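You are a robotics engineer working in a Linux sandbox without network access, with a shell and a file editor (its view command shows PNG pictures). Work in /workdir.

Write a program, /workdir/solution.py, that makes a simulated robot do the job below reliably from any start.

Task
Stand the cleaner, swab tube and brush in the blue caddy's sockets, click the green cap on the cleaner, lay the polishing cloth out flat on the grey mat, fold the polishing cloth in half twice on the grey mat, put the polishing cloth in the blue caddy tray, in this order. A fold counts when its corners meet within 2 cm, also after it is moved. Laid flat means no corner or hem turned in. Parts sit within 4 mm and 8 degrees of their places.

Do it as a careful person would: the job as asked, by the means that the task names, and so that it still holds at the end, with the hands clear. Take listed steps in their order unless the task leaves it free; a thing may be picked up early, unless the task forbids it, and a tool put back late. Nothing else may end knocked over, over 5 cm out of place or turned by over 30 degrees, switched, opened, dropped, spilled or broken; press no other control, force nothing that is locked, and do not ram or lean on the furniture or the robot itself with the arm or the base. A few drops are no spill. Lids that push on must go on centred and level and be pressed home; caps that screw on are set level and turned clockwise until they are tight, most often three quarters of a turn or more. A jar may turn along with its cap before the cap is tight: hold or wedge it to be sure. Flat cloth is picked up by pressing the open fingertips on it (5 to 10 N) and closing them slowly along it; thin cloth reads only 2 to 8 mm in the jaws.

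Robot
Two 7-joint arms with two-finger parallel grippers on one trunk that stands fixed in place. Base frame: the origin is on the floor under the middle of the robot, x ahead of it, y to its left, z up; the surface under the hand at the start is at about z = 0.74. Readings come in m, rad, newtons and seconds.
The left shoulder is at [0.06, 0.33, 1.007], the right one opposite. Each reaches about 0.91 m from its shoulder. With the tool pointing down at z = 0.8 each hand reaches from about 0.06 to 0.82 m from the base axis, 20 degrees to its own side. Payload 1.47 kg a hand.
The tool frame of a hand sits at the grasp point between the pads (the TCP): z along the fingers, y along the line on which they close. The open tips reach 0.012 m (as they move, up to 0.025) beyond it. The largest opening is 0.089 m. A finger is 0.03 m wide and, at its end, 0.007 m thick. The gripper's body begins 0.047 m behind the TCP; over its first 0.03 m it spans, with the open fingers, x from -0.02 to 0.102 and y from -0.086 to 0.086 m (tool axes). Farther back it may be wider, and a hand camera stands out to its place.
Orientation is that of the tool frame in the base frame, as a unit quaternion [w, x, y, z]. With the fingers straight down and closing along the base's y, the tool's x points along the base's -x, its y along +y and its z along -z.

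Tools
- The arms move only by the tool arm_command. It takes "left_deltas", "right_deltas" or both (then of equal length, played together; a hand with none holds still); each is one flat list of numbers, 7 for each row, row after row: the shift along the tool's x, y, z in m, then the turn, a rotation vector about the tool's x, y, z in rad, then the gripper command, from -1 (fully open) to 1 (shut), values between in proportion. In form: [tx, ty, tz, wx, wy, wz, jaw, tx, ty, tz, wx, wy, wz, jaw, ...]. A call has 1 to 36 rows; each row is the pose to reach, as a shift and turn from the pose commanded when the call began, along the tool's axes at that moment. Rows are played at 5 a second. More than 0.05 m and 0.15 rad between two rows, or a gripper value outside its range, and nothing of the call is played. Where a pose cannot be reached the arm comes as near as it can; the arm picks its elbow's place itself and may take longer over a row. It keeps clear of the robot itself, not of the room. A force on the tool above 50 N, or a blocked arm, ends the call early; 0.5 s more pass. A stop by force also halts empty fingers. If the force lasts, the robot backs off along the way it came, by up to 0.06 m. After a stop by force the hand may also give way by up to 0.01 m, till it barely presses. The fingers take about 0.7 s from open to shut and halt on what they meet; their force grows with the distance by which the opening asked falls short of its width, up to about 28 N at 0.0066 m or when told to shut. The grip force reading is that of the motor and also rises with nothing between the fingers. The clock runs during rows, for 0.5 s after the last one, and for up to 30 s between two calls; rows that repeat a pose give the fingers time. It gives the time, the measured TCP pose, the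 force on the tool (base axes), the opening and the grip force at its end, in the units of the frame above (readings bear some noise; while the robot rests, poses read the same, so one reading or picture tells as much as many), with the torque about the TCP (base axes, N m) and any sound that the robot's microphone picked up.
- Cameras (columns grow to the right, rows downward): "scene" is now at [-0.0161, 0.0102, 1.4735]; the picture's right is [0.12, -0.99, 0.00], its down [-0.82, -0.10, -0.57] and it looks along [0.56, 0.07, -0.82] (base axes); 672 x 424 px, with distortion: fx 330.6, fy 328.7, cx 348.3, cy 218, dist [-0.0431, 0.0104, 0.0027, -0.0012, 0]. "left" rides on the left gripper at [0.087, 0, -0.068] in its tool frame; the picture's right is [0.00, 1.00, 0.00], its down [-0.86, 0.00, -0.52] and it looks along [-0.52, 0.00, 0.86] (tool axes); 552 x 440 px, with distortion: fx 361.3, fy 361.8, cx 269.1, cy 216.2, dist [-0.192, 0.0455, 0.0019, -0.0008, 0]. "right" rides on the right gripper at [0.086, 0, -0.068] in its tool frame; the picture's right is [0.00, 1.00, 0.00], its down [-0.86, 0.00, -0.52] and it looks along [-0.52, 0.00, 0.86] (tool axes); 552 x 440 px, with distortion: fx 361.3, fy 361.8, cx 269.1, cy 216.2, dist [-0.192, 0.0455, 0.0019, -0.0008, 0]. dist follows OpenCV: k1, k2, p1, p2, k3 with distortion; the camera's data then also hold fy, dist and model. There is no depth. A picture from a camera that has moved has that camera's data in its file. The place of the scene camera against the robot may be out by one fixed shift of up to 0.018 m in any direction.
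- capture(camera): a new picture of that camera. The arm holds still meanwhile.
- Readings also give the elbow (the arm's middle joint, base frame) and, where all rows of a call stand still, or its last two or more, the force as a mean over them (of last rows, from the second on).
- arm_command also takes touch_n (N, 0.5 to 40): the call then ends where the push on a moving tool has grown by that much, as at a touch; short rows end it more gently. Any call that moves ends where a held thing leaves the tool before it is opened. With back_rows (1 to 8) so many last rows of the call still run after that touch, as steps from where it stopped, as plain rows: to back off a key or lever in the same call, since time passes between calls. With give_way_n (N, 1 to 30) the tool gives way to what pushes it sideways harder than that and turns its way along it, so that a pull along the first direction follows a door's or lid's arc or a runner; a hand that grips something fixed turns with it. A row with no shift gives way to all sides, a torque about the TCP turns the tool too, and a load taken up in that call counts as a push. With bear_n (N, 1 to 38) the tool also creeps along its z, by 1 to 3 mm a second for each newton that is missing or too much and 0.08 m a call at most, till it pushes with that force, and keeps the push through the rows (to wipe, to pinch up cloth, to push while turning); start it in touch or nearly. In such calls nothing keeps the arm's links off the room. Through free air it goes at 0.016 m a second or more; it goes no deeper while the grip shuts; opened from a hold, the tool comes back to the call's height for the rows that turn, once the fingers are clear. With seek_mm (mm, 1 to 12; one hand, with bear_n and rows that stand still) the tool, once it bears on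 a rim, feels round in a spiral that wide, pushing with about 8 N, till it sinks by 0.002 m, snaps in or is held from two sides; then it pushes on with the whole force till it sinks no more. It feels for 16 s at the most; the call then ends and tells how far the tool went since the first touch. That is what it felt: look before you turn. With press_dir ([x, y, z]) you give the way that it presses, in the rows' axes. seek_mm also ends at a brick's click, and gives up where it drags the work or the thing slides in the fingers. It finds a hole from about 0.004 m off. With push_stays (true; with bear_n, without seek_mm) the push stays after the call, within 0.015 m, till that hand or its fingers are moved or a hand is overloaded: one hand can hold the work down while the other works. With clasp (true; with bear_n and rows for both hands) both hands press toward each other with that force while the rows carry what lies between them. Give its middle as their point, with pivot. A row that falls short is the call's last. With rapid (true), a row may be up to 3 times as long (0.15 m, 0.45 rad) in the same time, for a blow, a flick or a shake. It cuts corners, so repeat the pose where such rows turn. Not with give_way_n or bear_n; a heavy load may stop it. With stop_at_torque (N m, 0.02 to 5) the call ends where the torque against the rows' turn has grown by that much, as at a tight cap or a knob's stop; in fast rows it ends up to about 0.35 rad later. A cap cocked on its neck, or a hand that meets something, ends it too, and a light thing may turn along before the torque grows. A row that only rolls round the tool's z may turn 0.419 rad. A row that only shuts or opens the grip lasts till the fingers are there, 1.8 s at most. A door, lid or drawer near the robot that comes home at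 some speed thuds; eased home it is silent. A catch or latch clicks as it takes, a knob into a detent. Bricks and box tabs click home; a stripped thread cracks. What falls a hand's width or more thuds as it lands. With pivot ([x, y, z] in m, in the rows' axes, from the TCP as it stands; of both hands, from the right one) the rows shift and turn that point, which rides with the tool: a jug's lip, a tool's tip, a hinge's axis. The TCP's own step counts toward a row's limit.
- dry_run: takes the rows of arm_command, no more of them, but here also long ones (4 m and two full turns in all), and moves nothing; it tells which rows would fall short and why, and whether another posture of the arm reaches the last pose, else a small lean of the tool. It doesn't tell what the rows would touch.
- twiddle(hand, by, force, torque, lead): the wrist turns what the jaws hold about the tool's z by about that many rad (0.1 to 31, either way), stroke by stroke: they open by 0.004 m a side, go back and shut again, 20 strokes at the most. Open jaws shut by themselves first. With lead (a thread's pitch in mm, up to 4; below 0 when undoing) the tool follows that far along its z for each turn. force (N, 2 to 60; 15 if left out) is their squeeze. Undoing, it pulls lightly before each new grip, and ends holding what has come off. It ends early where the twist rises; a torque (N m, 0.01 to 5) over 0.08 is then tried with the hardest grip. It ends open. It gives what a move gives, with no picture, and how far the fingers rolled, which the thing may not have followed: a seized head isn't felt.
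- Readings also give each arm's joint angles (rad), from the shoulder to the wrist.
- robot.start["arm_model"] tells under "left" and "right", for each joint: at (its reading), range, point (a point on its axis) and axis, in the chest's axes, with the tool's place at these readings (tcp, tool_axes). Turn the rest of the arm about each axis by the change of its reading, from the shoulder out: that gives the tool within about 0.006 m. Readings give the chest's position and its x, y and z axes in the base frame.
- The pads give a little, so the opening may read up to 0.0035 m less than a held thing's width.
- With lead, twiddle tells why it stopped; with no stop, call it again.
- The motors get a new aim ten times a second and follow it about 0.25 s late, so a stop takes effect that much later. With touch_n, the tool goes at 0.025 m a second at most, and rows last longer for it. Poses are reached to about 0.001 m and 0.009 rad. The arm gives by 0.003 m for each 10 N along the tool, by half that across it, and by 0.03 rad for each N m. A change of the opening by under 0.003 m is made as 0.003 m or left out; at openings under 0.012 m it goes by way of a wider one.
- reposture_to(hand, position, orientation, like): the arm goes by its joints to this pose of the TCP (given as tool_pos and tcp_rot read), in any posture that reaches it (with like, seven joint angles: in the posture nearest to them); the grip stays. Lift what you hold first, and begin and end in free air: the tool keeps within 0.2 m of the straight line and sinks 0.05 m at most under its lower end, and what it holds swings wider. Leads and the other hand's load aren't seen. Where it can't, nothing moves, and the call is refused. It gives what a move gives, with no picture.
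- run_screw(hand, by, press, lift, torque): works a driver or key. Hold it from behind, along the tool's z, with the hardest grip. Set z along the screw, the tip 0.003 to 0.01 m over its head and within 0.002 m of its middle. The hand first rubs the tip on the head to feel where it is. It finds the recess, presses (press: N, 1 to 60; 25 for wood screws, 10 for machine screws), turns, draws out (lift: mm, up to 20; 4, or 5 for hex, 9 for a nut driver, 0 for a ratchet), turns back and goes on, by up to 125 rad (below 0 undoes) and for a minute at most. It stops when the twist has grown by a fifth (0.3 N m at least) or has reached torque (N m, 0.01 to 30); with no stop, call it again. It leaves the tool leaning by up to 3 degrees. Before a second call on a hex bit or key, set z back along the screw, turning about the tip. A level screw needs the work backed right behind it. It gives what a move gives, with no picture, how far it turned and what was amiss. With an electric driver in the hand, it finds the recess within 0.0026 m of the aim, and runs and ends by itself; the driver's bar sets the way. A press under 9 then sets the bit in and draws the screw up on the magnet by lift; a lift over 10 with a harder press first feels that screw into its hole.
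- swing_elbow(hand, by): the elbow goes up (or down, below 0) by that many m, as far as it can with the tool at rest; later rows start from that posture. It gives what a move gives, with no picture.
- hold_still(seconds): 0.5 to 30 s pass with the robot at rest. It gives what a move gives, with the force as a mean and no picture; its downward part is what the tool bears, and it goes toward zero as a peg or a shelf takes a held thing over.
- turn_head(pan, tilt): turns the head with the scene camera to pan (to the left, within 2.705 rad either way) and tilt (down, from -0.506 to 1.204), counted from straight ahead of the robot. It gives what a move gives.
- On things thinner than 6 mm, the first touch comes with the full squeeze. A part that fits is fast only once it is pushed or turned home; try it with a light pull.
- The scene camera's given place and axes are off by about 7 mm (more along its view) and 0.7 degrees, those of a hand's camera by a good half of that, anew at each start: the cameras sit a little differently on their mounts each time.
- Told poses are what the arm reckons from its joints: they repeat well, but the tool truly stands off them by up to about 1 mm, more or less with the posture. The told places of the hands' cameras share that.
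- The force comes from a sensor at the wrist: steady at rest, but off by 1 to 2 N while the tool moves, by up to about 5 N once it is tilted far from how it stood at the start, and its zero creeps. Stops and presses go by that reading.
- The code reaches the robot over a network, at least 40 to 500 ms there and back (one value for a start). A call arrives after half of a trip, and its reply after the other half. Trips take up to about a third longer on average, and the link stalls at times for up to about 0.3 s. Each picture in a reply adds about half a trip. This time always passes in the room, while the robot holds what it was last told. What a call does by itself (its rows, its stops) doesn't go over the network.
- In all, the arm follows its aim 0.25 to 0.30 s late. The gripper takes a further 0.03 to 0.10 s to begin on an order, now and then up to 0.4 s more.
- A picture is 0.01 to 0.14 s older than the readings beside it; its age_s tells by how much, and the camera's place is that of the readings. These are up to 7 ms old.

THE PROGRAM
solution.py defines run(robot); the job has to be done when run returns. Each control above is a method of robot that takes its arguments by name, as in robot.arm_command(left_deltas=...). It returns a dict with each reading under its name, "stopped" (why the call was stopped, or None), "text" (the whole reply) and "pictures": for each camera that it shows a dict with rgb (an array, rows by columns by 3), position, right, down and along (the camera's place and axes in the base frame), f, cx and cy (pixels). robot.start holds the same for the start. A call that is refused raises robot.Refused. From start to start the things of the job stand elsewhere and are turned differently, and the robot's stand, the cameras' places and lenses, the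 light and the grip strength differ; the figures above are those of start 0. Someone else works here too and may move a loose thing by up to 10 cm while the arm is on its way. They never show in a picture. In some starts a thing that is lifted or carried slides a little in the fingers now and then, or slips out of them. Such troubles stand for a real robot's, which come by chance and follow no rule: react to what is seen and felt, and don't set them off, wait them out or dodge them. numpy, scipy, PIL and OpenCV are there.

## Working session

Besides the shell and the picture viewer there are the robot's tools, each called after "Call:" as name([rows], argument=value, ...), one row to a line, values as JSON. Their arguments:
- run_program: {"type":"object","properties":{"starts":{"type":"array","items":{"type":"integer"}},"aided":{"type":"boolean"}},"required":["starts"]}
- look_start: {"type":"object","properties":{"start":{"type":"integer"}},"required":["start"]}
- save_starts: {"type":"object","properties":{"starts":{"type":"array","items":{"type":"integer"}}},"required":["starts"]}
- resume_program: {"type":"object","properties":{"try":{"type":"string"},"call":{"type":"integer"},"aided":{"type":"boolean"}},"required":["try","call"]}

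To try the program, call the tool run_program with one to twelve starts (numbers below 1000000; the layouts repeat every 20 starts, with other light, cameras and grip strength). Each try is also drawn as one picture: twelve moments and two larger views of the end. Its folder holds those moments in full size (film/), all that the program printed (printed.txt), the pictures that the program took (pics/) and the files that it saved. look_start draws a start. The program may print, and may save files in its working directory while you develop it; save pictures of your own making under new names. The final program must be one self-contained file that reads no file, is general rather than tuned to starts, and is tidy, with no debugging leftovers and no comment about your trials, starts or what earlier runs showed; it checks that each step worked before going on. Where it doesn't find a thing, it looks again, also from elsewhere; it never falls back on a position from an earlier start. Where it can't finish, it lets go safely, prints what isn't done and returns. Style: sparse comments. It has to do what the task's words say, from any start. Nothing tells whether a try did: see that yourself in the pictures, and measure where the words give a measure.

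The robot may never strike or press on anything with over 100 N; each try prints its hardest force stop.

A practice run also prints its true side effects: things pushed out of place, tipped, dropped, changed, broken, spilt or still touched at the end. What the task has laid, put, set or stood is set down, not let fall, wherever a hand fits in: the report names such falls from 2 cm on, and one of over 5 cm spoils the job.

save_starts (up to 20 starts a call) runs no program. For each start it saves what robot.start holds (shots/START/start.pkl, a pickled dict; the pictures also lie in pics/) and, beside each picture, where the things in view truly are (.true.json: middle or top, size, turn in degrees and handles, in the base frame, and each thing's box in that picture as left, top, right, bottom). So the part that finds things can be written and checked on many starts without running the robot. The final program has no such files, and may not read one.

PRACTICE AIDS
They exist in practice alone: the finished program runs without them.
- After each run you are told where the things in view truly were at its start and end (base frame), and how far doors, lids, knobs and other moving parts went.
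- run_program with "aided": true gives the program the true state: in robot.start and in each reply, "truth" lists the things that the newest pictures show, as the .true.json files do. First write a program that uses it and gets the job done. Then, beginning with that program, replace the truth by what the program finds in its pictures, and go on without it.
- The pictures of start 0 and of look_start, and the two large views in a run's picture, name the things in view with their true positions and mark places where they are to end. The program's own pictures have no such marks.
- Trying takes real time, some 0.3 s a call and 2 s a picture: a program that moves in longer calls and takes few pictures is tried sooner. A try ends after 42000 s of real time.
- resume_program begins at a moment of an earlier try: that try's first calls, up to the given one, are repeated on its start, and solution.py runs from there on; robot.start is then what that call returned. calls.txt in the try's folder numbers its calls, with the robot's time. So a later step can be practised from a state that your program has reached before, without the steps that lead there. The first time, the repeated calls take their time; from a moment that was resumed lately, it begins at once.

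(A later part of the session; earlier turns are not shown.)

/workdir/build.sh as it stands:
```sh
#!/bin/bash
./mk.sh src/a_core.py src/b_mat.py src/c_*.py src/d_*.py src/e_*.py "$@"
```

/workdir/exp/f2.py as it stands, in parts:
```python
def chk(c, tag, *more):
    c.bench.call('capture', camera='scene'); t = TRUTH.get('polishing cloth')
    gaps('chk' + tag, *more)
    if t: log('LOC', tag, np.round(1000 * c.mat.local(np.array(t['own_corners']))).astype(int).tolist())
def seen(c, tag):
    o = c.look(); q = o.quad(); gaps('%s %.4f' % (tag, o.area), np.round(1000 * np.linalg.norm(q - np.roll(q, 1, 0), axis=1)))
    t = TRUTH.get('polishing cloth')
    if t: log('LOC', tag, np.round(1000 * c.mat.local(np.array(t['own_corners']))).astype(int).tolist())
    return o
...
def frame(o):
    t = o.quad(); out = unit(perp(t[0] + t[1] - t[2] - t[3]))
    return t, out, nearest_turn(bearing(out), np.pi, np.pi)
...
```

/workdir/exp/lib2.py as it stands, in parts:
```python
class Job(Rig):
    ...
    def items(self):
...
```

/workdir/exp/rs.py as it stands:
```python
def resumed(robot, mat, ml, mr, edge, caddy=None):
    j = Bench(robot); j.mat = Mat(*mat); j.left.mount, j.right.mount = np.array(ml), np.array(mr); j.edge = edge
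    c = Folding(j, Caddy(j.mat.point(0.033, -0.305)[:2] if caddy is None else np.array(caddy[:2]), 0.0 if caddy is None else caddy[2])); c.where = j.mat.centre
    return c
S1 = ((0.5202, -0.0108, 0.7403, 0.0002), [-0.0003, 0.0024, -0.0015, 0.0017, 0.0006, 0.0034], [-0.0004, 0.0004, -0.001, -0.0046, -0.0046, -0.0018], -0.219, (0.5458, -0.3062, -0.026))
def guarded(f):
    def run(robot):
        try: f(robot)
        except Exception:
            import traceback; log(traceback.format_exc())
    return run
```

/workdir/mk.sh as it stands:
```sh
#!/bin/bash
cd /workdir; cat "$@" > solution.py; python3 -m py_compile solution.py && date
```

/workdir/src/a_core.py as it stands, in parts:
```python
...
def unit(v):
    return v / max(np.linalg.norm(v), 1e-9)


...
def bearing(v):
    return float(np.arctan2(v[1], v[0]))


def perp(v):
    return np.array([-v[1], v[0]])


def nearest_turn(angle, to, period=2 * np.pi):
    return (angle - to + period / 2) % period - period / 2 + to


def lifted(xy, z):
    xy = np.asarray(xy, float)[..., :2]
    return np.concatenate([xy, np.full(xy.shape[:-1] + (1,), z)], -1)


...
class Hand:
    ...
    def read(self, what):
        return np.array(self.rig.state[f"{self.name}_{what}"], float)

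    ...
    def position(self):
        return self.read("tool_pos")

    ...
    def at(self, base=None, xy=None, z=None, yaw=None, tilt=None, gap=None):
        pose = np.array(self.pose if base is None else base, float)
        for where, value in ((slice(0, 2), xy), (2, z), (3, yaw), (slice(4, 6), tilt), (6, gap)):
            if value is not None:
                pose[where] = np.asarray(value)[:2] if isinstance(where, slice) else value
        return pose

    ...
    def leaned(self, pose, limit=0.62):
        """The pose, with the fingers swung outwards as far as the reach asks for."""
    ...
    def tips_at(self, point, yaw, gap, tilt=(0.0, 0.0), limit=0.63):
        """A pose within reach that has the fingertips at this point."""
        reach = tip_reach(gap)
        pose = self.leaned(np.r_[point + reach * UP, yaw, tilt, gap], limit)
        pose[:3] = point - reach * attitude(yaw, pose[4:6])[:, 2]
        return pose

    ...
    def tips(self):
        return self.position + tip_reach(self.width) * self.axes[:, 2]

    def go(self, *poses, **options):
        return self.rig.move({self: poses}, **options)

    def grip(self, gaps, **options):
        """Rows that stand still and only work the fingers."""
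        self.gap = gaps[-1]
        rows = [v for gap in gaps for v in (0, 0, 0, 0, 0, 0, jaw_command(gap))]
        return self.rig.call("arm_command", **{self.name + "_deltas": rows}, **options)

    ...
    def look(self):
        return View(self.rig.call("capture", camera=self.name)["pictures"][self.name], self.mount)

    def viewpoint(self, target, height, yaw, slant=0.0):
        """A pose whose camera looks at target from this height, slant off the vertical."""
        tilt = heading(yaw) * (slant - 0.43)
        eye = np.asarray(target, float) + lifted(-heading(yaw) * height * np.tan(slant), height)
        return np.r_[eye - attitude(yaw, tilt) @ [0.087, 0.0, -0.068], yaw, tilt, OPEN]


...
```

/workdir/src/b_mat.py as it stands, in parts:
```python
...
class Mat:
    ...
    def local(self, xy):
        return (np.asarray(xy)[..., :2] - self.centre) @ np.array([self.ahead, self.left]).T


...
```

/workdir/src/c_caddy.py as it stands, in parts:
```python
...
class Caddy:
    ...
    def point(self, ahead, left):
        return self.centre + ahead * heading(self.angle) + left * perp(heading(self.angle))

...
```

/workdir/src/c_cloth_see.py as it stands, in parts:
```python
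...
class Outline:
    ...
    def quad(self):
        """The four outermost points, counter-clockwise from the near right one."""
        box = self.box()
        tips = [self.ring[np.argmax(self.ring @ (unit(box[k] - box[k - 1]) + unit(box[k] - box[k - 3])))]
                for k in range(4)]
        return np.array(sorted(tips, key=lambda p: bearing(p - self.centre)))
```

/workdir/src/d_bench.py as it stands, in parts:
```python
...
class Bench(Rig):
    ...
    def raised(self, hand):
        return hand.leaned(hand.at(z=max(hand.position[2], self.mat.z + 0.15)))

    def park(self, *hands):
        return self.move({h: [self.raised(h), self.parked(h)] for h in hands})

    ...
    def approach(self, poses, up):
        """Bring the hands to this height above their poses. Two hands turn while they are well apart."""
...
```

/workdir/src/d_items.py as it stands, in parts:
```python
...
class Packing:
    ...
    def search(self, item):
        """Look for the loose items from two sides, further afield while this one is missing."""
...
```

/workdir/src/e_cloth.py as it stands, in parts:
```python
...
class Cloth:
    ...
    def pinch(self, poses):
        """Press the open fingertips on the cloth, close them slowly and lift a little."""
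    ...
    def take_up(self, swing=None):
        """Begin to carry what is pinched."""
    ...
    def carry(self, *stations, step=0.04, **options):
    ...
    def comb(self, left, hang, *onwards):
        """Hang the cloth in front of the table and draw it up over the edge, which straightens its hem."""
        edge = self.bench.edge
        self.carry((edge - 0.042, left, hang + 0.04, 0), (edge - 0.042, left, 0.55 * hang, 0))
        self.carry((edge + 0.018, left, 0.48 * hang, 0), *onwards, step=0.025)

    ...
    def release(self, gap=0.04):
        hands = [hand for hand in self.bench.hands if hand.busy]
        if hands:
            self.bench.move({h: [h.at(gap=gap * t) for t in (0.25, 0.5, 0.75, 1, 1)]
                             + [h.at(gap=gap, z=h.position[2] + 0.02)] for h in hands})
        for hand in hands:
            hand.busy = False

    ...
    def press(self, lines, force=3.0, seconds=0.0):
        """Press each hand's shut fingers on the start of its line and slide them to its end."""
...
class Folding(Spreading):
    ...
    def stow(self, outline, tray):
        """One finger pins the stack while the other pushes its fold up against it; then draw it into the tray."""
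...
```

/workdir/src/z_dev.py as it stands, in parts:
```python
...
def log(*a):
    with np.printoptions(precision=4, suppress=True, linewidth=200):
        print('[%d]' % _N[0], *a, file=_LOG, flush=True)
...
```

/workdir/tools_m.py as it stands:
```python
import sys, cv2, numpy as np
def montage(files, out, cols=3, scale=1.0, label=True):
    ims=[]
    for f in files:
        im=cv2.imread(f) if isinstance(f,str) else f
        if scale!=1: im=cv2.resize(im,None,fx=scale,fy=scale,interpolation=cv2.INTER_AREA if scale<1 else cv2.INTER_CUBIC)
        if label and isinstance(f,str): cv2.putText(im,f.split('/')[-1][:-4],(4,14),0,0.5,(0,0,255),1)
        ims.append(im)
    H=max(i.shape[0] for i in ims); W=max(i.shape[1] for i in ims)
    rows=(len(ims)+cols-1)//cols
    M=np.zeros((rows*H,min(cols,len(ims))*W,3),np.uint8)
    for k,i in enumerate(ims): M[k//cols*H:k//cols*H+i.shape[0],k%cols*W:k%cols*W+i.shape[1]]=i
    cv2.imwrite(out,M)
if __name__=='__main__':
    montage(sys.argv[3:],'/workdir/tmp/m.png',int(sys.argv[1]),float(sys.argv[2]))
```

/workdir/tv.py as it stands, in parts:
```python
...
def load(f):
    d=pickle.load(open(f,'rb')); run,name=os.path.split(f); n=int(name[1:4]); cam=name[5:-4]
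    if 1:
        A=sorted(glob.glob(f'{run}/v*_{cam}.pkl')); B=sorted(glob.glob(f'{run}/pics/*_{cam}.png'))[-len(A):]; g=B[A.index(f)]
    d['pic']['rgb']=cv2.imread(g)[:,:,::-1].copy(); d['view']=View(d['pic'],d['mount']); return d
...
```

View /workdir/tmp/m.png

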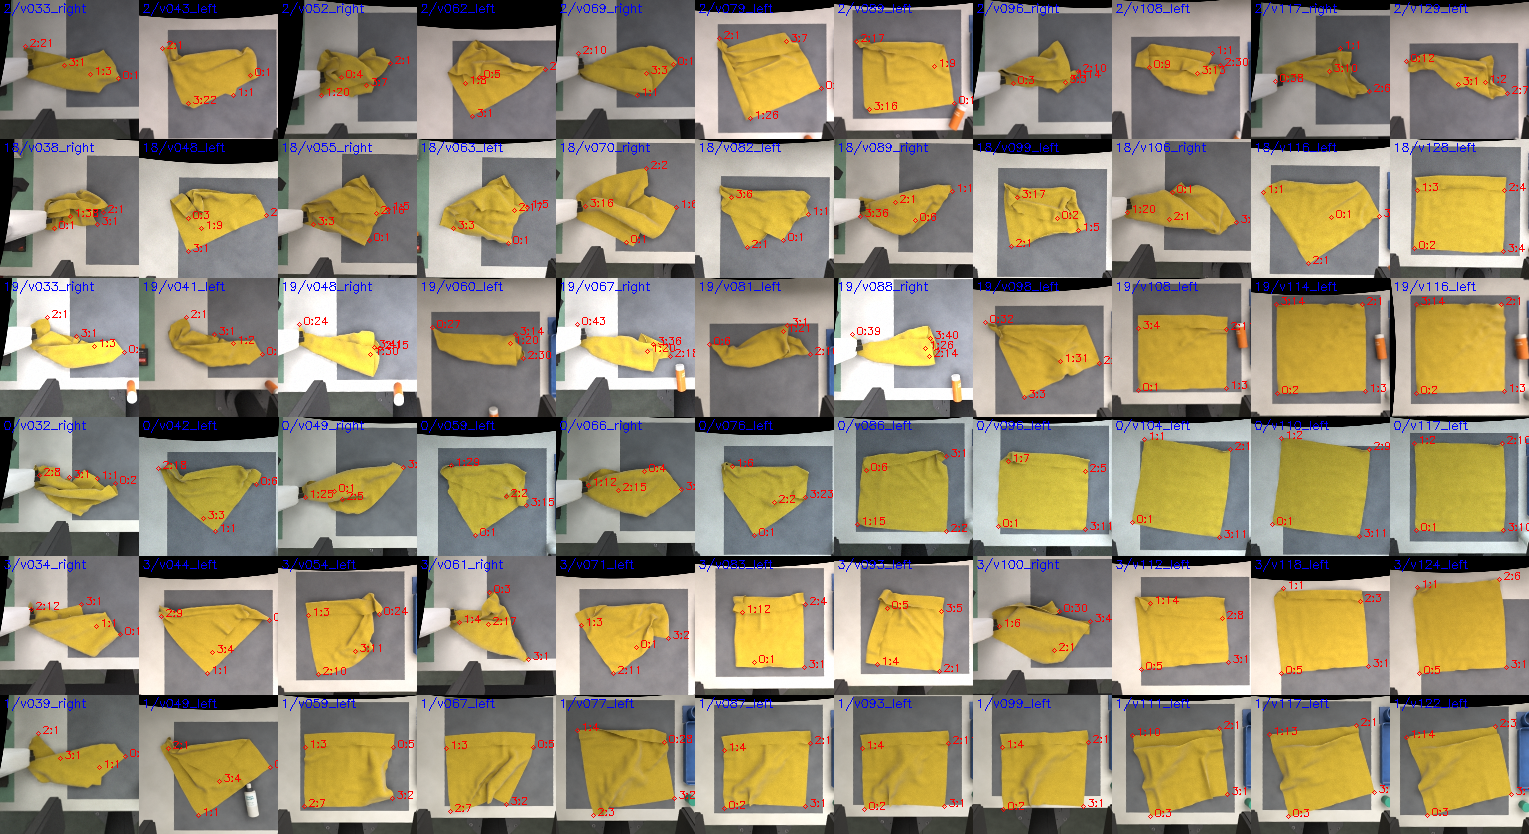

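```bash
cd /workdir && python - <<'EOF'
import re
out=''
for s in (16,9,13,14,12):
    L=open(f'runs/023_start{s}/log.txt').read()
    m=re.search(r'MAT \[([^\]]+)\] (\S+) (\S+) \[([^\]]+)\] \[([^\]]+)\] (\S+)',L); f=lambda t:[float(x) for x in t.split()]
    out+=f'S{s} = ({tuple(f(m[1])+[round(float(m[2]),4),round(float(m[3]),4)])}, {f(m[4])}, {f(m[5])}, {float(m[6]):.3f})\n'
print(out); open('exp/rs.py','a').write(out)
EOF
cat > exp/f3.py <<'EOF'
def tent(c, o, h=0.045, gap=0.06, low=0.006, inset=0.017, shots=True):
    t, out, yaw = frame(o); H = c.left; z = c.mat.z
    c.pinch({H: H.tips_at(lifted((t[1] + t[2]) / 2 - inset * out, z), yaw, 0.04)})
    H.go(H.at(z=z + 0.025 + h), H.at(z=z + 0.025 + h), H.at(z=z + 0.025 + h - 0.008), step=0.012); c.release(0.04)
    o = seen(c, 'fold-tent'); t, out, yaw = frame(o)
    P = lambda gap, up: H.tips_at(lifted(t.mean(0), z + up), yaw, gap)
    c.bench.approach({H: P(gap, 0)}, 0.014)
    H.go(P(gap, low + 0.002), *[P(g, low) for g in np.r_[np.linspace(gap, 0, 11)[1:], 0, 0, 0]])
    H.go(H.at(z=H.position[2] + 0.03), step=0.015); H.busy = True; log('PINCH', 'mid', [H.width])
    if shots: chk(c, 'mid')
    c.take_up(yaw - c.mat.angle - np.pi - np.pi / 2); c.q = c.swing
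def hang(c): c.carry((*c.mat.local(c.left.tips), 0.165, c.q), step=0.025)
def lay_p(c, l=0.05, a=0.12, ell=0.115, hang_=0.14, shots=True):
    hang(c); c.comb(l, hang_, (a - 0.15, l, 0.025, 0), (a - 0.03, l, 0.014, 0), (a, l, 0.012, 0))
    if shots: chk(c, 'straight')
    c.carry(*[(a - ell + ell * np.cos(t), l - ell * np.sin(t), 0.012, -t) for t in np.linspace(0, np.pi / 2, 13)[1:]], (a - ell, l - ell - 0.02, 0.008, -np.pi / 2), step=0.02)
def lay_s(c):
    hang(c); q = -np.pi / 2
    c.carry((0, 0.22, 0.155, q), (0, 0.22, 0.155, q), (0, 0.22, 0.14, q), (0, 0.12, 0.1, q), (0, -0.05, 0.018, q), (0, -0.1, 0.008, q), step=0.025)
def done(c):
    log('PINCH', 'end', [c.left.width]); c.where = c.mat.point(0, -0.02)[:2]; c.release(0.03); return seen(c, 'fold2')
EOF
cat > exp/e22.py <<'EOF'
@guarded
def run(robot):
    c = resumed(robot, *S16); o = seen(c, 'fold1'); tent(c, o); lay_p(c); chk(c, 'P'); lay_s(c); chk(c, 'S'); lay_p(c); done(c)
EOF
cat > rl.sh <<'EOF'
#!/bin/bash
# compact view of the newest try
d=$(ls -dt runs/*/ | head -1); echo $d; grep -h "SEE\|LOC\|PINCH\|STOP\|Error\|Unfin\|line " $d/log.txt | sed 's/\.  */ /g;s/\[ */[/g;s/\.\]/]/g' | awk '/LOC/{$1="";$2="";$3="";printf "  %s\n",$0;next}{printf "%s%s",(NR>1&&p?"\n":""),$0;p=1} /LOC/{p=0}' | grep -v '^$' | cut -c1-200; tail -1 $d/calls.txt; grep -o " r[0-9]* " $d/log.txt | tail -1
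EOF
chmod +x rl.sh; ./build.sh src/z_dev.py exp/f2.py exp/f3.py exp/rs.py exp/e22.py
```

```text
S16 = ((0.5199, 0.039, 0.74, 0.0011), [0.0003, -0.0029, 0.0039, -0.0069, -0.0025, 0.0029], [-0.0055, 0.0008, 0.0013, -0.0027, -0.0032, 0.0084], -0.219)
S9 = ((0.5208, 0.0394, 0.7392, 0.002), [-0.0021, -0.0026, 0.0115, -0.0003, -0.0049, -0.0022], [0.0011, -0.0028, -0.0008, -0.0033, 0.0062, 0.0074], -0.219)
S13 = ((0.5203, 0.1394, 0.7401, -0.0017), [-0.0014, -0.0019, -0.0041, 0.0009, -0.0061, 0.0031], [0.0012, -0.0004, 0.0044, 0.0001, -0.0056, -0.0028], -0.219)
S14 = ((0.5701, 0.0404, 0.74, 0.0047), [-0.0007, -0.0007, -0.0004, 0.0002, -0.0013, 0.0031], [0.0035, 0.0018, 0.0068, -0.0027, -0.0069, -0.0114], -0.219)
S12 = ((0.5692, -0.0585, 0.7399, -0.0023), [0.0017, -0.0007, 0.0059, -0.0036, -0.0004, -0.0028], [-0.0041, 0.0011, 0.0037, -0.0047, 0.0019, -0.0067], -0.218)

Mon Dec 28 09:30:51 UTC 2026
```

Call:
resume_program(try="023_start16", call=71, aided=true)

```text
start 16: the program ran to its end; ended at 316 s after 30 calls; force stops 0; side effects: none; picture: runs/024_start16/film.png
truly, at the start (base frame, m): screen cleaner middle [0.325, -0.229, 0.791], turned -148.0 degrees; swab tube middle [0.385, -0.298, 0.779], turned -95.0 degrees; dust brush middle [0.368, -0.363, 0.79], turned -102.0 degrees; cleaner cap middle [0.32, -0.323, 0.754], turned -164.0 degrees; polishing cloth middle [0.554, 0.275, 0.757], its own corners [[0.495, 0.247, 0.741], [0.53, 0.18, 0.749], [0.641, 0.332, 0.741], [0.504, 0.343, 0.765]], 32% lying open; grey mat top [0.52, 0.04, 0.74], turned -90.0 degrees; blue caddy tray top [0.525, -0.265, 0.744], turned -90.0 degrees; cleaning caddy middle [0.553, -0.265, 0.756], turned -90.0 degrees; bench supply middle [0.546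, -0.53, 0.81], turned -90.0 degrees; red test lead middle [0.38, -0.566, 0.743]
truly, at the end (base frame, m): screen cleaner middle [0.325, -0.229, 0.791], turned -148.0 degrees; swab tube middle [0.385, -0.298, 0.779], turned -95.0 degrees; dust brush middle [0.368, -0.363, 0.79], turned -102.0 degrees; cleaner cap middle [0.32, -0.323, 0.754], turned -164.0 degrees; polishing cloth middle [0.521, -0.003, 0.745], its own corners [[0.461, 0.076, 0.742], [0.458, 0.063, 0.743], [0.452, 0.068, 0.746], [0.465, 0.08, 0.744]], 26% lying open; grey mat top [0.52, 0.04, 0.74], turned -90.0 degrees; blue caddy tray top [0.525, -0.265, 0.744], turned -90.0 degrees; bench supply middle [0.546, -0.53, 0.81], turned -90.0 degrees; cleaning caddy middle [0.553, -0.265, 0.756], turned -90.0 degrees; red test lead middle [0.38, -0.566, 0.743]; black test lead middle [0.275, -0.566, 0.743]
```

```bash
cd /workdir; ./rl.sh
```

```text
runs/024_start16/
[2] SEE fold1 0.0442 0.5 [295 8 283 5] [291 287] z [1 3 3 1] [292 140 296 143]     [[-96, -131], [-95, -123], [-98, 160], [-97, 164]]
[5] PINCH 0 [0.0043]
[9] SEE fold-tent 0.0381 0.44 [265 8 253 5] [261 257] z [1 3 3 1] [263 144 235 144]     [[-78, -116], [-79, -108], [-82, 145], [-81, 149]]
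[12] PINCH mid [0.0039]
[13] SEE chkmid 0.37 [226 8 213 5] [221 218] z [1 3 3 1]     [[-81, -99], [-81, -91], [-86, 122], [-86, 127]]
[17] SEE chkstraight 0.23 [3 11 9 15] [15 13] z [5 4 7 7]     [[-1, -19], [9, -23], [8, -31], [-3, -21]]
[19] SEE chkP 0.23 [5 13 11 12] [12 16] z [3 2 6 4]     [[-57, 37], [-61, 25], [-68, 33], [-59, 41]]
[22] SEE chkS 0.24 [5 16 13 16] [14 20] z [3 3 7 5]     [[-68, 20], [-71, 4], [-80, 13], [-69, 24]]
[26] SEE chkstraight 0.23 [4 9 9 17] [14 13] z [3 3 6 4]     [[-1, -18], [8, -21], [7, -29], [-3, -15]]
[27] PINCH end [0.0035]
[30] SEE fold2 0.0232 0.26 [6 13 8 18] [13 18] z [2 3 6 4] [146 143 147 146]     [[-59, 37], [-62, 24], [-68, 29], [-55, 41]]
101 315.4 s capture
 r1471 
```

```bash
cd /workdir && cat >> exp/f3.py <<'EOF'
def taut(c, o, inset=0.04, run=0.02, force=3.0):
    t = o.quad(); u = unit(t[3] - t[0]); inw = -perp(u); ends = {c.left: t[3], c.right: t[0]}
    c.press({h: (p + 0.022 * inw - h.side * inset * u, p + 0.022 * inw - h.side * (inset - run) * u) for h, p in ends.items()}, force - 6)
    return seen(c, 'fold1s')
def tray(c, o):
    c.stow(o, c.caddy.tray); return seen(c, 'tray')
EOF
cat > exp/e22.py <<'EOF'
@guarded
def run(robot):
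    c = resumed(robot, *S16); o = seen(c, 'fold1'); o = taut(c, o); tent(c, o, shots=False); lay_p(c, shots=False); tray(c, done(c))
EOF
./build.sh src/z_dev.py exp/f2.py exp/f3.py exp/rs.py exp/e22.py
```

```text
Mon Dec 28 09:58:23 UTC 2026
```

Call:
resume_program(try="023_start16", call=71, aided=true)

```text
start 16: the program ran to its end; ended at 332 s after 32 calls; force stops 0; side effects: none; picture: runs/025_start16/film.png
truly, at the start (base frame, m): screen cleaner middle [0.325, -0.229, 0.791], turned -148.0 degrees; swab tube middle [0.385, -0.298, 0.779], turned -95.0 degrees; dust brush middle [0.368, -0.363, 0.79], turned -102.0 degrees; cleaner cap middle [0.32, -0.323, 0.754], turned -164.0 degrees; polishing cloth middle [0.554, 0.275, 0.757], its own corners [[0.495, 0.247, 0.741], [0.53, 0.18, 0.749], [0.641, 0.332, 0.741], [0.504, 0.343, 0.765]], 32% lying open; grey mat top [0.52, 0.04, 0.74], turned -90.0 degrees; blue caddy tray top [0.525, -0.265, 0.744], turned -90.0 degrees; cleaning caddy middle [0.553, -0.265, 0.756], turned -90.0 degrees; bench supply middle [0.546, -0.53, 0.81], turned -90.0 degrees; red test lead middle [0.38, -0.566, 0.743]
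truly, at the end (base frame, m): screen cleaner middle [0.325, -0.229, 0.791], turned -148.0 degrees; swab tube middle [0.385, -0.298, 0.779], turned -95.0 degrees; dust brush middle [0.368, -0.363, 0.79], turned -102.0 degrees; cleaner cap middle [0.32, -0.323, 0.754], turned -164.0 degrees; polishing cloth middle [0.517, -0.259, 0.748], its own corners [[0.453, -0.182, 0.752], [0.454, -0.188, 0.748], [0.435, -0.21, 0.749], [0.455, -0.18, 0.752]], 28% lying open; grey mat top [0.52, 0.04, 0.74], turned -90.0 degrees; blue caddy tray top [0.525, -0.265, 0.744], turned -90.0 degrees; dead battery middle [0.416, 0.438, 0.742], turned -90.0 degrees; smartphone cover middle [0.435, 0.52, 0.744], turned -90.0 degrees; coil plate middle [0.555, 0.52, 0.743], turned -90.0 degrees; cleaning caddy middle [0.553, -0.265, 0.756], turned -90.0 degrees; connector bracket middle [0.625, 0.52, 0.742], turned -90.0 degrees; bench supply middle [0.546, -0.53, 0.81], turned -90.0 degrees; new battery middle [0.426, 0.775, 0.754], turned -90.0 degrees
```

```bash
cd /workdir; ./rl.sh; grep "^\[[456]\]" runs/025_start16/log.txt | cut -c1-140; python tv.py 4 0.15 0.00085 $(ls runs/025_start16/v*left.pkl | tail -4)
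```

```text
runs/025_start16/
[2] SEE fold1 0.0442 0.5 [295 8 283 5] [291 287] z [1 3 3 1] [292 142 295 143]     [[-96, -131], [-95, -123], [-98, 160], [-97, 164]]
[7] SEE fold1s 0.0444 0.52 [296 9 284 8] [289 291] z [1 3 3 1] [295 144 297 140]     [[-100, -143], [-93, -138], [-103, 146], [-100, 153]]
[10] PINCH 0 [0.0039]
[14] SEE fold-tent 0.0380 0.44 [267 10 254 7] [261 260] z [1 3 3 1] [264 145 234 141]     [[-81, -129], [-74, -122], [-85, 132], [-81, 138]]
[17] PINCH mid [0.0043]
[21] PINCH end [0.0039]
[24] SEE fold2 0.0232 0.26 [5 9 8 14] [10 15] z [3 2 6 4] [155 144 148 137]     [[-58, 37], [-60, 28], [-66, 32], [-56, 42]]
[28] PINCH 0.0101
[32] SEE tray 0.0237 0.28 [3 7 29 36] [33 9] z [12 8 9 12] [158 144 145 145]     [[-67, -221], [-66, -227], [-85, -249], [-65, -219]]
103 332.1 s capture
 r686 
[4]   . l t247 r41 [ 0.446  0.18   0.767  4.714  0.006 -0.006  0.   ] w 0.0 F [-0.5 -2.2  2.3]   
[4]   . r t247 r41 [ 0.447 -0.07   0.767 -4.707 -0.001  0.001  0.   ] w 0.0 F [0.4 3.8 1.2]   
[5]   . l t248 r59 [ 0.446  0.18   0.805  4.715  0.003 -0.003  0.   ] w 0.0 F [-0.5 -0.2 -0.1]   
[5]   . r t248 r59 [ 0.447 -0.072  0.805 -4.71  -0.006 -0.     0.   ] w 0.0 F [-0.1  0.2 -0.3]   
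[6]   . l t256 r77 [ 0.486  0.055  1.109  3.136  0.311 -0.001  0.089] w 0.0889 F [-0.1  0.  -1. ]   
[6]   . r t256 r77 [ 0.38  -0.341  1.02  -2.7    0.003  0.003  0.089] w 0.0889 F [0.  0.3 0. ]   
```

View /workdir/tmp/m.png

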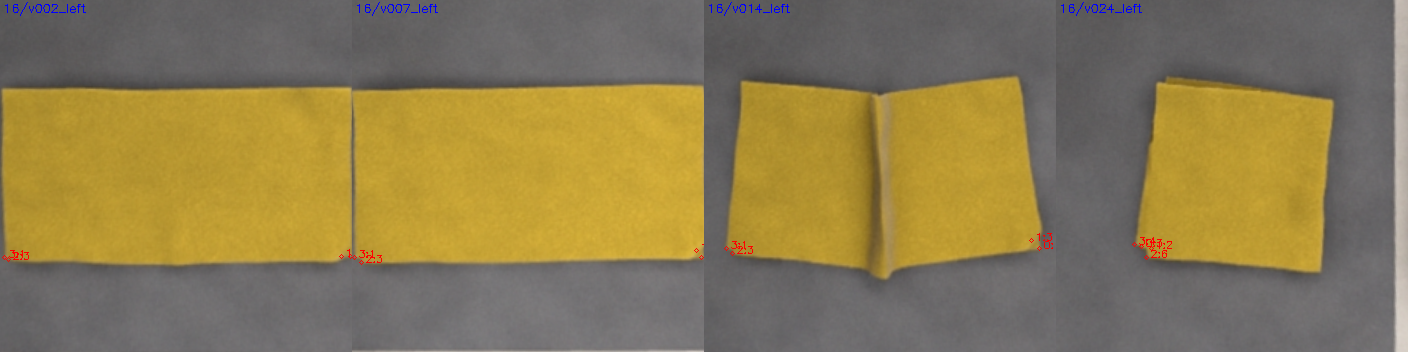

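```bash
cd /workdir && grep "^\[2[5-9]\]\|^\[30\]" runs/025_start16/log.txt | cut -c1-140; python tv.py 2 0.12 0.0005 runs/025_start16/v024_left.pkl runs/025_start16/v032_*.pkl; python - <<'EOF'
import pickle,glob,numpy as np
for f in ['runs/023_start16/v059_left.pkl','runs/023_start16/v061_left.pkl','runs/023_start16/v071_left.pkl']:
    t=pickle.load(open(f,'rb'))['truth']['polishing cloth']; print(t)
EOF
```

```text
[25]   . l t318 r586 [0.38  0.419 1.022 2.702 0.001 0.004 0.089] w 0.0889 F [-0.7 -0.3 -0.2]   
[25]   . r t318 r586 [ 0.514 -0.068  0.772 -3.216  0.007  0.076  0.036] w 0.0359 F [0.1 0.6 0.3]   
[26]   . r t320 r600 [ 0.514 -0.068  0.766 -3.216  0.007  0.074  0.036] w 0.0363 F [-3.3 -1.9  8. ] {'bear_n': 8}  
[27]   . r t323 r628 [ 0.519 -0.051  0.768 -3.226  0.012  0.088  0.   ] w 0.0109 F [-0.1 -2.6 10.5]   
[28]   . r t324 r640 [ 0.515 -0.051  0.783 -3.224  0.001  0.082  0.   ] w 0.0101 F [ 0.3 -0.2 -0.2]   
[28] PINCH 0.0101
[29]   . r t327 r670 [ 0.517 -0.319  0.778 -3.144  0.006  0.004  0.   ] w 0.0101 F [ 0.2  0.7 -0.2]   
[30]   . r t329 r683 [ 0.516 -0.319  0.798 -3.146  0.006  0.004  0.045] w 0.0449 F [-0.1  0.2 -0.4]   
{'name': 'polishing cloth', 'centre': [0.527, 0.058, 0.742], 'corners': [[0.381, 0.203, 0.741], [0.382, -0.086, 0.741], [0.664, -0.09, 0.757], [0.669, 0.2, 0.754]], 'top_z': 0.757, 'own_corners': [[0.664, -0.09, 0.757], [0.382, -0.086, 0.741], [0.381, 0.203, 0.741], [0.669, 0.2, 0.754]], 'lies_open': 0.99}
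{'name': 'polishing cloth', 'centre': [0.527, 0.058, 0.742], 'corners': [[0.381, 0.203, 0.741], [0.382, -0.086, 0.741], [0.664, -0.09, 0.757], [0.669, 0.2, 0.754]], 'top_z': 0.757, 'own_corners': [[0.664, -0.09, 0.757], [0.382, -0.086, 0.741], [0.381, 0.203, 0.741], [0.669, 0.2, 0.754]], 'lies_open': 0.99}
{'name': 'polishing cloth', 'centre': [0.492, 0.056, 0.743], 'corners': [[0.423, 0.203, 0.741], [0.424, -0.092, 0.741], [0.568, -0.089, 0.747], [0.567, 0.204, 0.746]], 'top_z': 0.752, 'own_corners': [[0.424, -0.092, 0.741], [0.425, -0.084, 0.743], [0.422, 0.199, 0.743], [0.423, 0.203, 0.741]], 'lies_open': 0.5}
```

View /workdir/tmp/m.png

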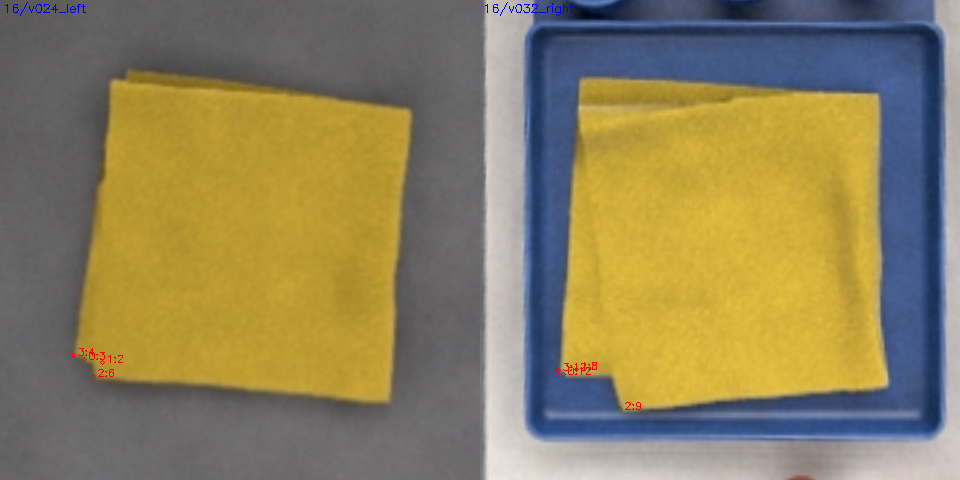

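```bash
cd /workdir
cat >> exp/f3.py <<'EOF'
def stow2(c, o, gap=0.04, inset=0.017, force=8, shots=True, along=0.5):
    t = o.quad(); H = c.right; z = c.mat.z; out = -perp(unit(t[1] - t[0])); xy = t[0] + along * (t[1] - t[0]) - inset * out
    yaw = nearest_turn(bearing(out), -np.pi / 2, np.pi)
    c.bench.approach({H: H.tips_at(lifted(xy, z + 0.004), yaw, gap, limit=0.645)}, 0.01)
    H.go(*[H.at(gap=gap * k) for k in [1] * 7 + [0.83, 0.67, 0.5, 0.33, 0.17, 0, 0, 0]], bear_n=force)
    H.go(H.at(z=H.position[2] + 0.02), step=0.015); H.busy = True; log('PINCH', 'stow', [H.width])
    if shots: chk(c, 'held')
    c.take_up(yaw - c.mat.angle + np.pi / 2); ahead, left = c.mat.local(c.caddy.tray)
    c.carry((ahead, left + 0.15, 0.045, 0), (ahead, left + 0.03, 0.045, 0), (ahead, left - 0.06, 0.012, 0), step=0.025)
    if shots: chk(c, 'in', H.width)
    c.release(0.04); c.where = c.caddy.tray; return seen(c, 'tray')
EOF
cat > exp/e22.py <<'EOF'
@guarded
def run(robot):
    c = resumed(robot, *S16); c.where = c.mat.point(0, -0.02)[:2]; o = seen(c, 'fold2'); stow2(c, o)
EOF
./build.sh src/z_dev.py exp/f2.py exp/f3.py exp/rs.py exp/e22.py
```

```text
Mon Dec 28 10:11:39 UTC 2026
```

Call:
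resume_program(try="025_start16", call=95, aided=true)

```text
start 16: the program ran to its end; ended at 337 s after 11 calls; force stops 0; side effects: none; picture: runs/026_start16/film.png
truly, at the start (base frame, m): screen cleaner middle [0.325, -0.229, 0.791], turned -148.0 degrees; swab tube middle [0.385, -0.298, 0.779], turned -95.0 degrees; dust brush middle [0.368, -0.363, 0.79], turned -102.0 degrees; cleaner cap middle [0.32, -0.323, 0.754], turned -164.0 degrees; polishing cloth middle [0.554, 0.275, 0.757], its own corners [[0.495, 0.247, 0.741], [0.53, 0.18, 0.749], [0.641, 0.332, 0.741], [0.504, 0.343, 0.765]], 32% lying open; grey mat top [0.52, 0.04, 0.74], turned -90.0 degrees; blue caddy tray top [0.525, -0.265, 0.744], turned -90.0 degrees; cleaning caddy middle [0.553, -0.265, 0.756], turned -90.0 degrees; bench supply middle [0.546, -0.53, 0.81], turned -90.0 degrees; red test lead middle [0.38, -0.566, 0.743]
truly, at the end (base frame, m): screen cleaner middle [0.325, -0.229, 0.791], turned -148.0 degrees; swab tube middle [0.385, -0.298, 0.779], turned -95.0 degrees; dust brush middle [0.368, -0.363, 0.79], turned -102.0 degrees; cleaner cap middle [0.32, -0.323, 0.754], turned -164.0 degrees; polishing cloth middle [0.519, -0.255, 0.749], its own corners [[0.453, -0.177, 0.75], [0.454, -0.184, 0.747], [0.453, -0.203, 0.754], [0.457, -0.175, 0.75]], 25% lying open; grey mat top [0.52, 0.04, 0.74], turned -90.0 degrees; blue caddy tray top [0.525, -0.265, 0.744], turned -90.0 degrees; dead battery middle [0.416, 0.438, 0.742], turned -90.0 degrees; smartphone cover middle [0.435, 0.52, 0.744], turned -90.0 degrees; coil plate middle [0.555, 0.52, 0.743], turned -90.0 degrees; cleaning caddy middle [0.553, -0.265, 0.756], turned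 -90.0 degrees; connector bracket middle [0.625, 0.52, 0.742], turned -90.0 degrees; bench supply middle [0.546, -0.53, 0.81], turned -90.0 degrees; new battery middle [0.426, 0.775, 0.754], turned -90.0 degrees
```

```bash
cd /workdir; ./rl.sh; python tv.py 2 0.12 0.0006 $(ls runs/026_start16/v*right.pkl | tail -1)
```

```text
runs/026_start16/
[2] SEE fold2 0.0232 0.26 [5 9 8 14] [10 15] z [3 2 6 4] [155 144 148 138]     [[-58, 37], [-60, 28], [-66, 32], [-56, 42]]
[5] PINCH stow [0.0023]
[6] SEE chkheld 0.25 [5 10 16 29] [24 14] z [3 2 5 4]     [[-50, 42], [-53, 33], [-64, 22], [-47, 46]]
[8] SEE chkin 0.24 [5 7 22 30] [28 9] z [11 8 10 11] 0.0023     [[-67, -217], [-66, -223], [-67, -245], [-62, -215]]
[11] SEE tray 0.0214 0.25 [4 8 20 29] [26 10] z [10 7 14 10] [155 128 144 142]     [[-67, -216], [-66, -223], [-67, -242], [-63, -214]]
106 336.9 s capture
 r641 
```

View /workdir/tmp/m.png

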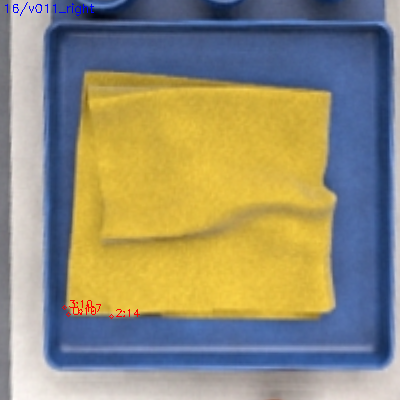

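```bash
cd /workdir && cat >> exp/f3.py <<'EOF'
def scoop(c, o, reach=0.02, tilt=0.15, force=8, along=0.5, out0=0.005, side=False, end_tilt=None):
    t = o.quad(); H = c.right; z = c.mat.z; out = -perp(unit(t[1] - t[0])); fold = t[0] + along * (t[1] - t[0]); G = reach + out0
    near = o.ring[np.abs((o.ring - fold) @ perp(out)) < 0.015]; fold = fold + ((near - fold) @ out).max() * out
    yaw = nearest_turn(bearing(perp(out)), -np.pi, np.pi); et = tilt if end_tilt is None else end_tilt
    P = lambda g, up: H.tips_at(lifted(fold + (g / 2 - reach) * out, z + up), yaw, g, -(et + (tilt - et) * g / G) * out, 0.645)
    c.bench.approach({H: P(G, 0)}, 0.012); H.grip([G] * 7, bear_n=force); low = H.tips[2] - z - 0.002
    H.go(*[P(g, low - tilt * (G - g) / 2) for g in np.r_[np.linspace(G, 0, 9), 0, 0]]); H.busy = True
    log('PINCH', 'scoop', reach, tilt, low, H.width, H.read('force')); chk(c, 'shut')
    H.go(H.at(z=z + 0.05), step=0.015); log('PINCH', 'up', H.width)
    if side:
        L = c.left; aim = H.tips; L.go(c.bench.raised(L), L.leaned(L.viewpoint(aim, 0.17, 2 * np.pi - 1.0, 0.8))); L.look(); c.bench.park(L)
    c.take_up(yaw - c.mat.angle + np.pi)
def nudge(c, d=0.03):
    a, l = c.mat.local(c.right.tips); c.carry((a, l - 0.005, 0.045, c.swing), (a, l - d, 0.008, c.swing), step=0.02); chk(c, 'down', c.right.width)
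    c.release(0.03); c.where = c.mat.point(a, l - d + 0.05)[:2]; return seen(c, 'fold2')
EOF
cat > exp/e22.py <<'EOF'
@guarded
def run(robot):
    c = resumed(robot, *S16); c.where = c.mat.point(0, -0.02)[:2]; o = seen(c, 'fold2')
    for kw in (dict(), dict(), dict(reach=0.026, tilt=0.2)):
        scoop(c, o, **kw); o = nudge(c, 0.025)
EOF
./build.sh src/z_dev.py exp/f2.py exp/f3.py exp/rs.py exp/e22.py
```

```text
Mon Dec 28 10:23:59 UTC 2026
```

Call:
resume_program(try="025_start16", call=95, aided=true)

```text
start 16: the program ran to its end; ended at 386 s after 32 calls; force stops 0; side effects: none; picture: runs/027_start16/film.png
truly, at the start (base frame, m): screen cleaner middle [0.325, -0.229, 0.791], turned -148.0 degrees; swab tube middle [0.385, -0.298, 0.779], turned -95.0 degrees; dust brush middle [0.368, -0.363, 0.79], turned -102.0 degrees; cleaner cap middle [0.32, -0.323, 0.754], turned -164.0 degrees; polishing cloth middle [0.554, 0.275, 0.757], its own corners [[0.495, 0.247, 0.741], [0.53, 0.18, 0.749], [0.641, 0.332, 0.741], [0.504, 0.343, 0.765]], 32% lying open; grey mat top [0.52, 0.04, 0.74], turned -90.0 degrees; blue caddy tray top [0.525, -0.265, 0.744], turned -90.0 degrees; cleaning caddy middle [0.553, -0.265, 0.756], turned -90.0 degrees; bench supply middle [0.546, -0.53, 0.81], turned -90.0 degrees; red test lead middle [0.38, -0.566, 0.743]
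truly, at the end (base frame, m): screen cleaner middle [0.325, -0.229, 0.791], turned -148.0 degrees; swab tube middle [0.385, -0.298, 0.779], turned -95.0 degrees; dust brush middle [0.368, -0.363, 0.79], turned -102.0 degrees; cleaner cap middle [0.32, -0.323, 0.754], turned -164.0 degrees; polishing cloth middle [0.516, -0.062, 0.744], its own corners [[0.449, 0.012, 0.744], [0.448, 0.002, 0.742], [0.443, 0.004, 0.746], [0.451, 0.015, 0.744]], 27% lying open; grey mat top [0.52, 0.04, 0.74], turned -90.0 degrees; blue caddy tray top [0.525, -0.265, 0.744], turned -90.0 degrees; bench supply middle [0.546, -0.53, 0.81], turned -90.0 degrees; cleaning caddy middle [0.553, -0.265, 0.756], turned -90.0 degrees; red test lead middle [0.38, -0.566, 0.743]; black test lead middle [0.275, -0.566, 0.743]
```

```bash
cd /workdir; ./rl.sh; python tv.py 4 0.11 0.0007 $(ls runs/027_start16/v*left.pkl | tail -4)
```

```text
runs/027_start16/
[2] SEE fold2 0.0232 0.26 [5 9 8 14] [10 15] z [3 2 6 4] [155 145 147 138]     [[-58, 37], [-60, 28], [-66, 32], [-56, 42]]
[5] PINCH scoop 0.02 0.15 0.000947228601993479 0.0062 [-1.4 -2.9 12.1]
[6] SEE chkshut 0.25 [4 10 7 14] [10 14] z [3 2 6 4]     [[-59, 37], [-61, 27], [-66, 30], [-56, 40]]
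[7] PINCH up 0.0043
[9] SEE chkdown 0.25 [4 10 7 14] [10 14] z [3 2 6 4] 0.0043     [[-61, 14], [-63, 4], [-68, 7], [-59, 17]]
[12] SEE fold2 0.0231 0.27 [5 9 7 14] [10 14] z [3 2 6 4] [153 145 149 138]     [[-61, 14], [-63, 5], [-68, 7], [-59, 18]]
[15] PINCH scoop 0.02 0.15 0.000750309690249808 0.0074 [-0.5 -3.1 11.2]
[16] SEE chkshut 0.25 [3 10 7 14] [11 13] z [3 2 6 4]     [[-63, 12], [-65, 2], [-70, 4], [-61, 14]]
[17] PINCH up 0.0055
[19] SEE chkdown 0.25 [4 10 7 14] [11 14] z [4 2 6 4] 0.0055     [[-66, -9], [-68, -19], [-73, -17], [-64, -6]]
[22] SEE fold2 0.0231 0.26 [4 10 7 14] [11 14] z [4 2 6 4] [153 145 149 139]     [[-66, -9], [-68, -19], [-73, -17], [-64, -6]]
[25] PINCH scoop 0.026 0.2 0.002294631051325437 0.0047 [-0.1 -2.8 11.6]
[26] SEE chkshut 0.25 [4 10 7 15] [12 13] z [3 2 6 4]     [[-70, -4], [-71, -14], [-77, -13], [-68, -1]]
[27] PINCH up 0.0043
[29] SEE chkdown 0.25 [4 10 6 15] [11 13] z [3 2 6 4] 0.0043     [[-71, -27], [-72, -37], [-77, -36], [-69, -24]]
[32] SEE fold2 0.0230 0.27 [4 10 7 14] [10 13] z [4 2 6 4] [153 144 149 139]     [[-71, -27], [-72, -37], [-77, -35], [-69, -24]]
127 386.2 s capture
 r383 
```

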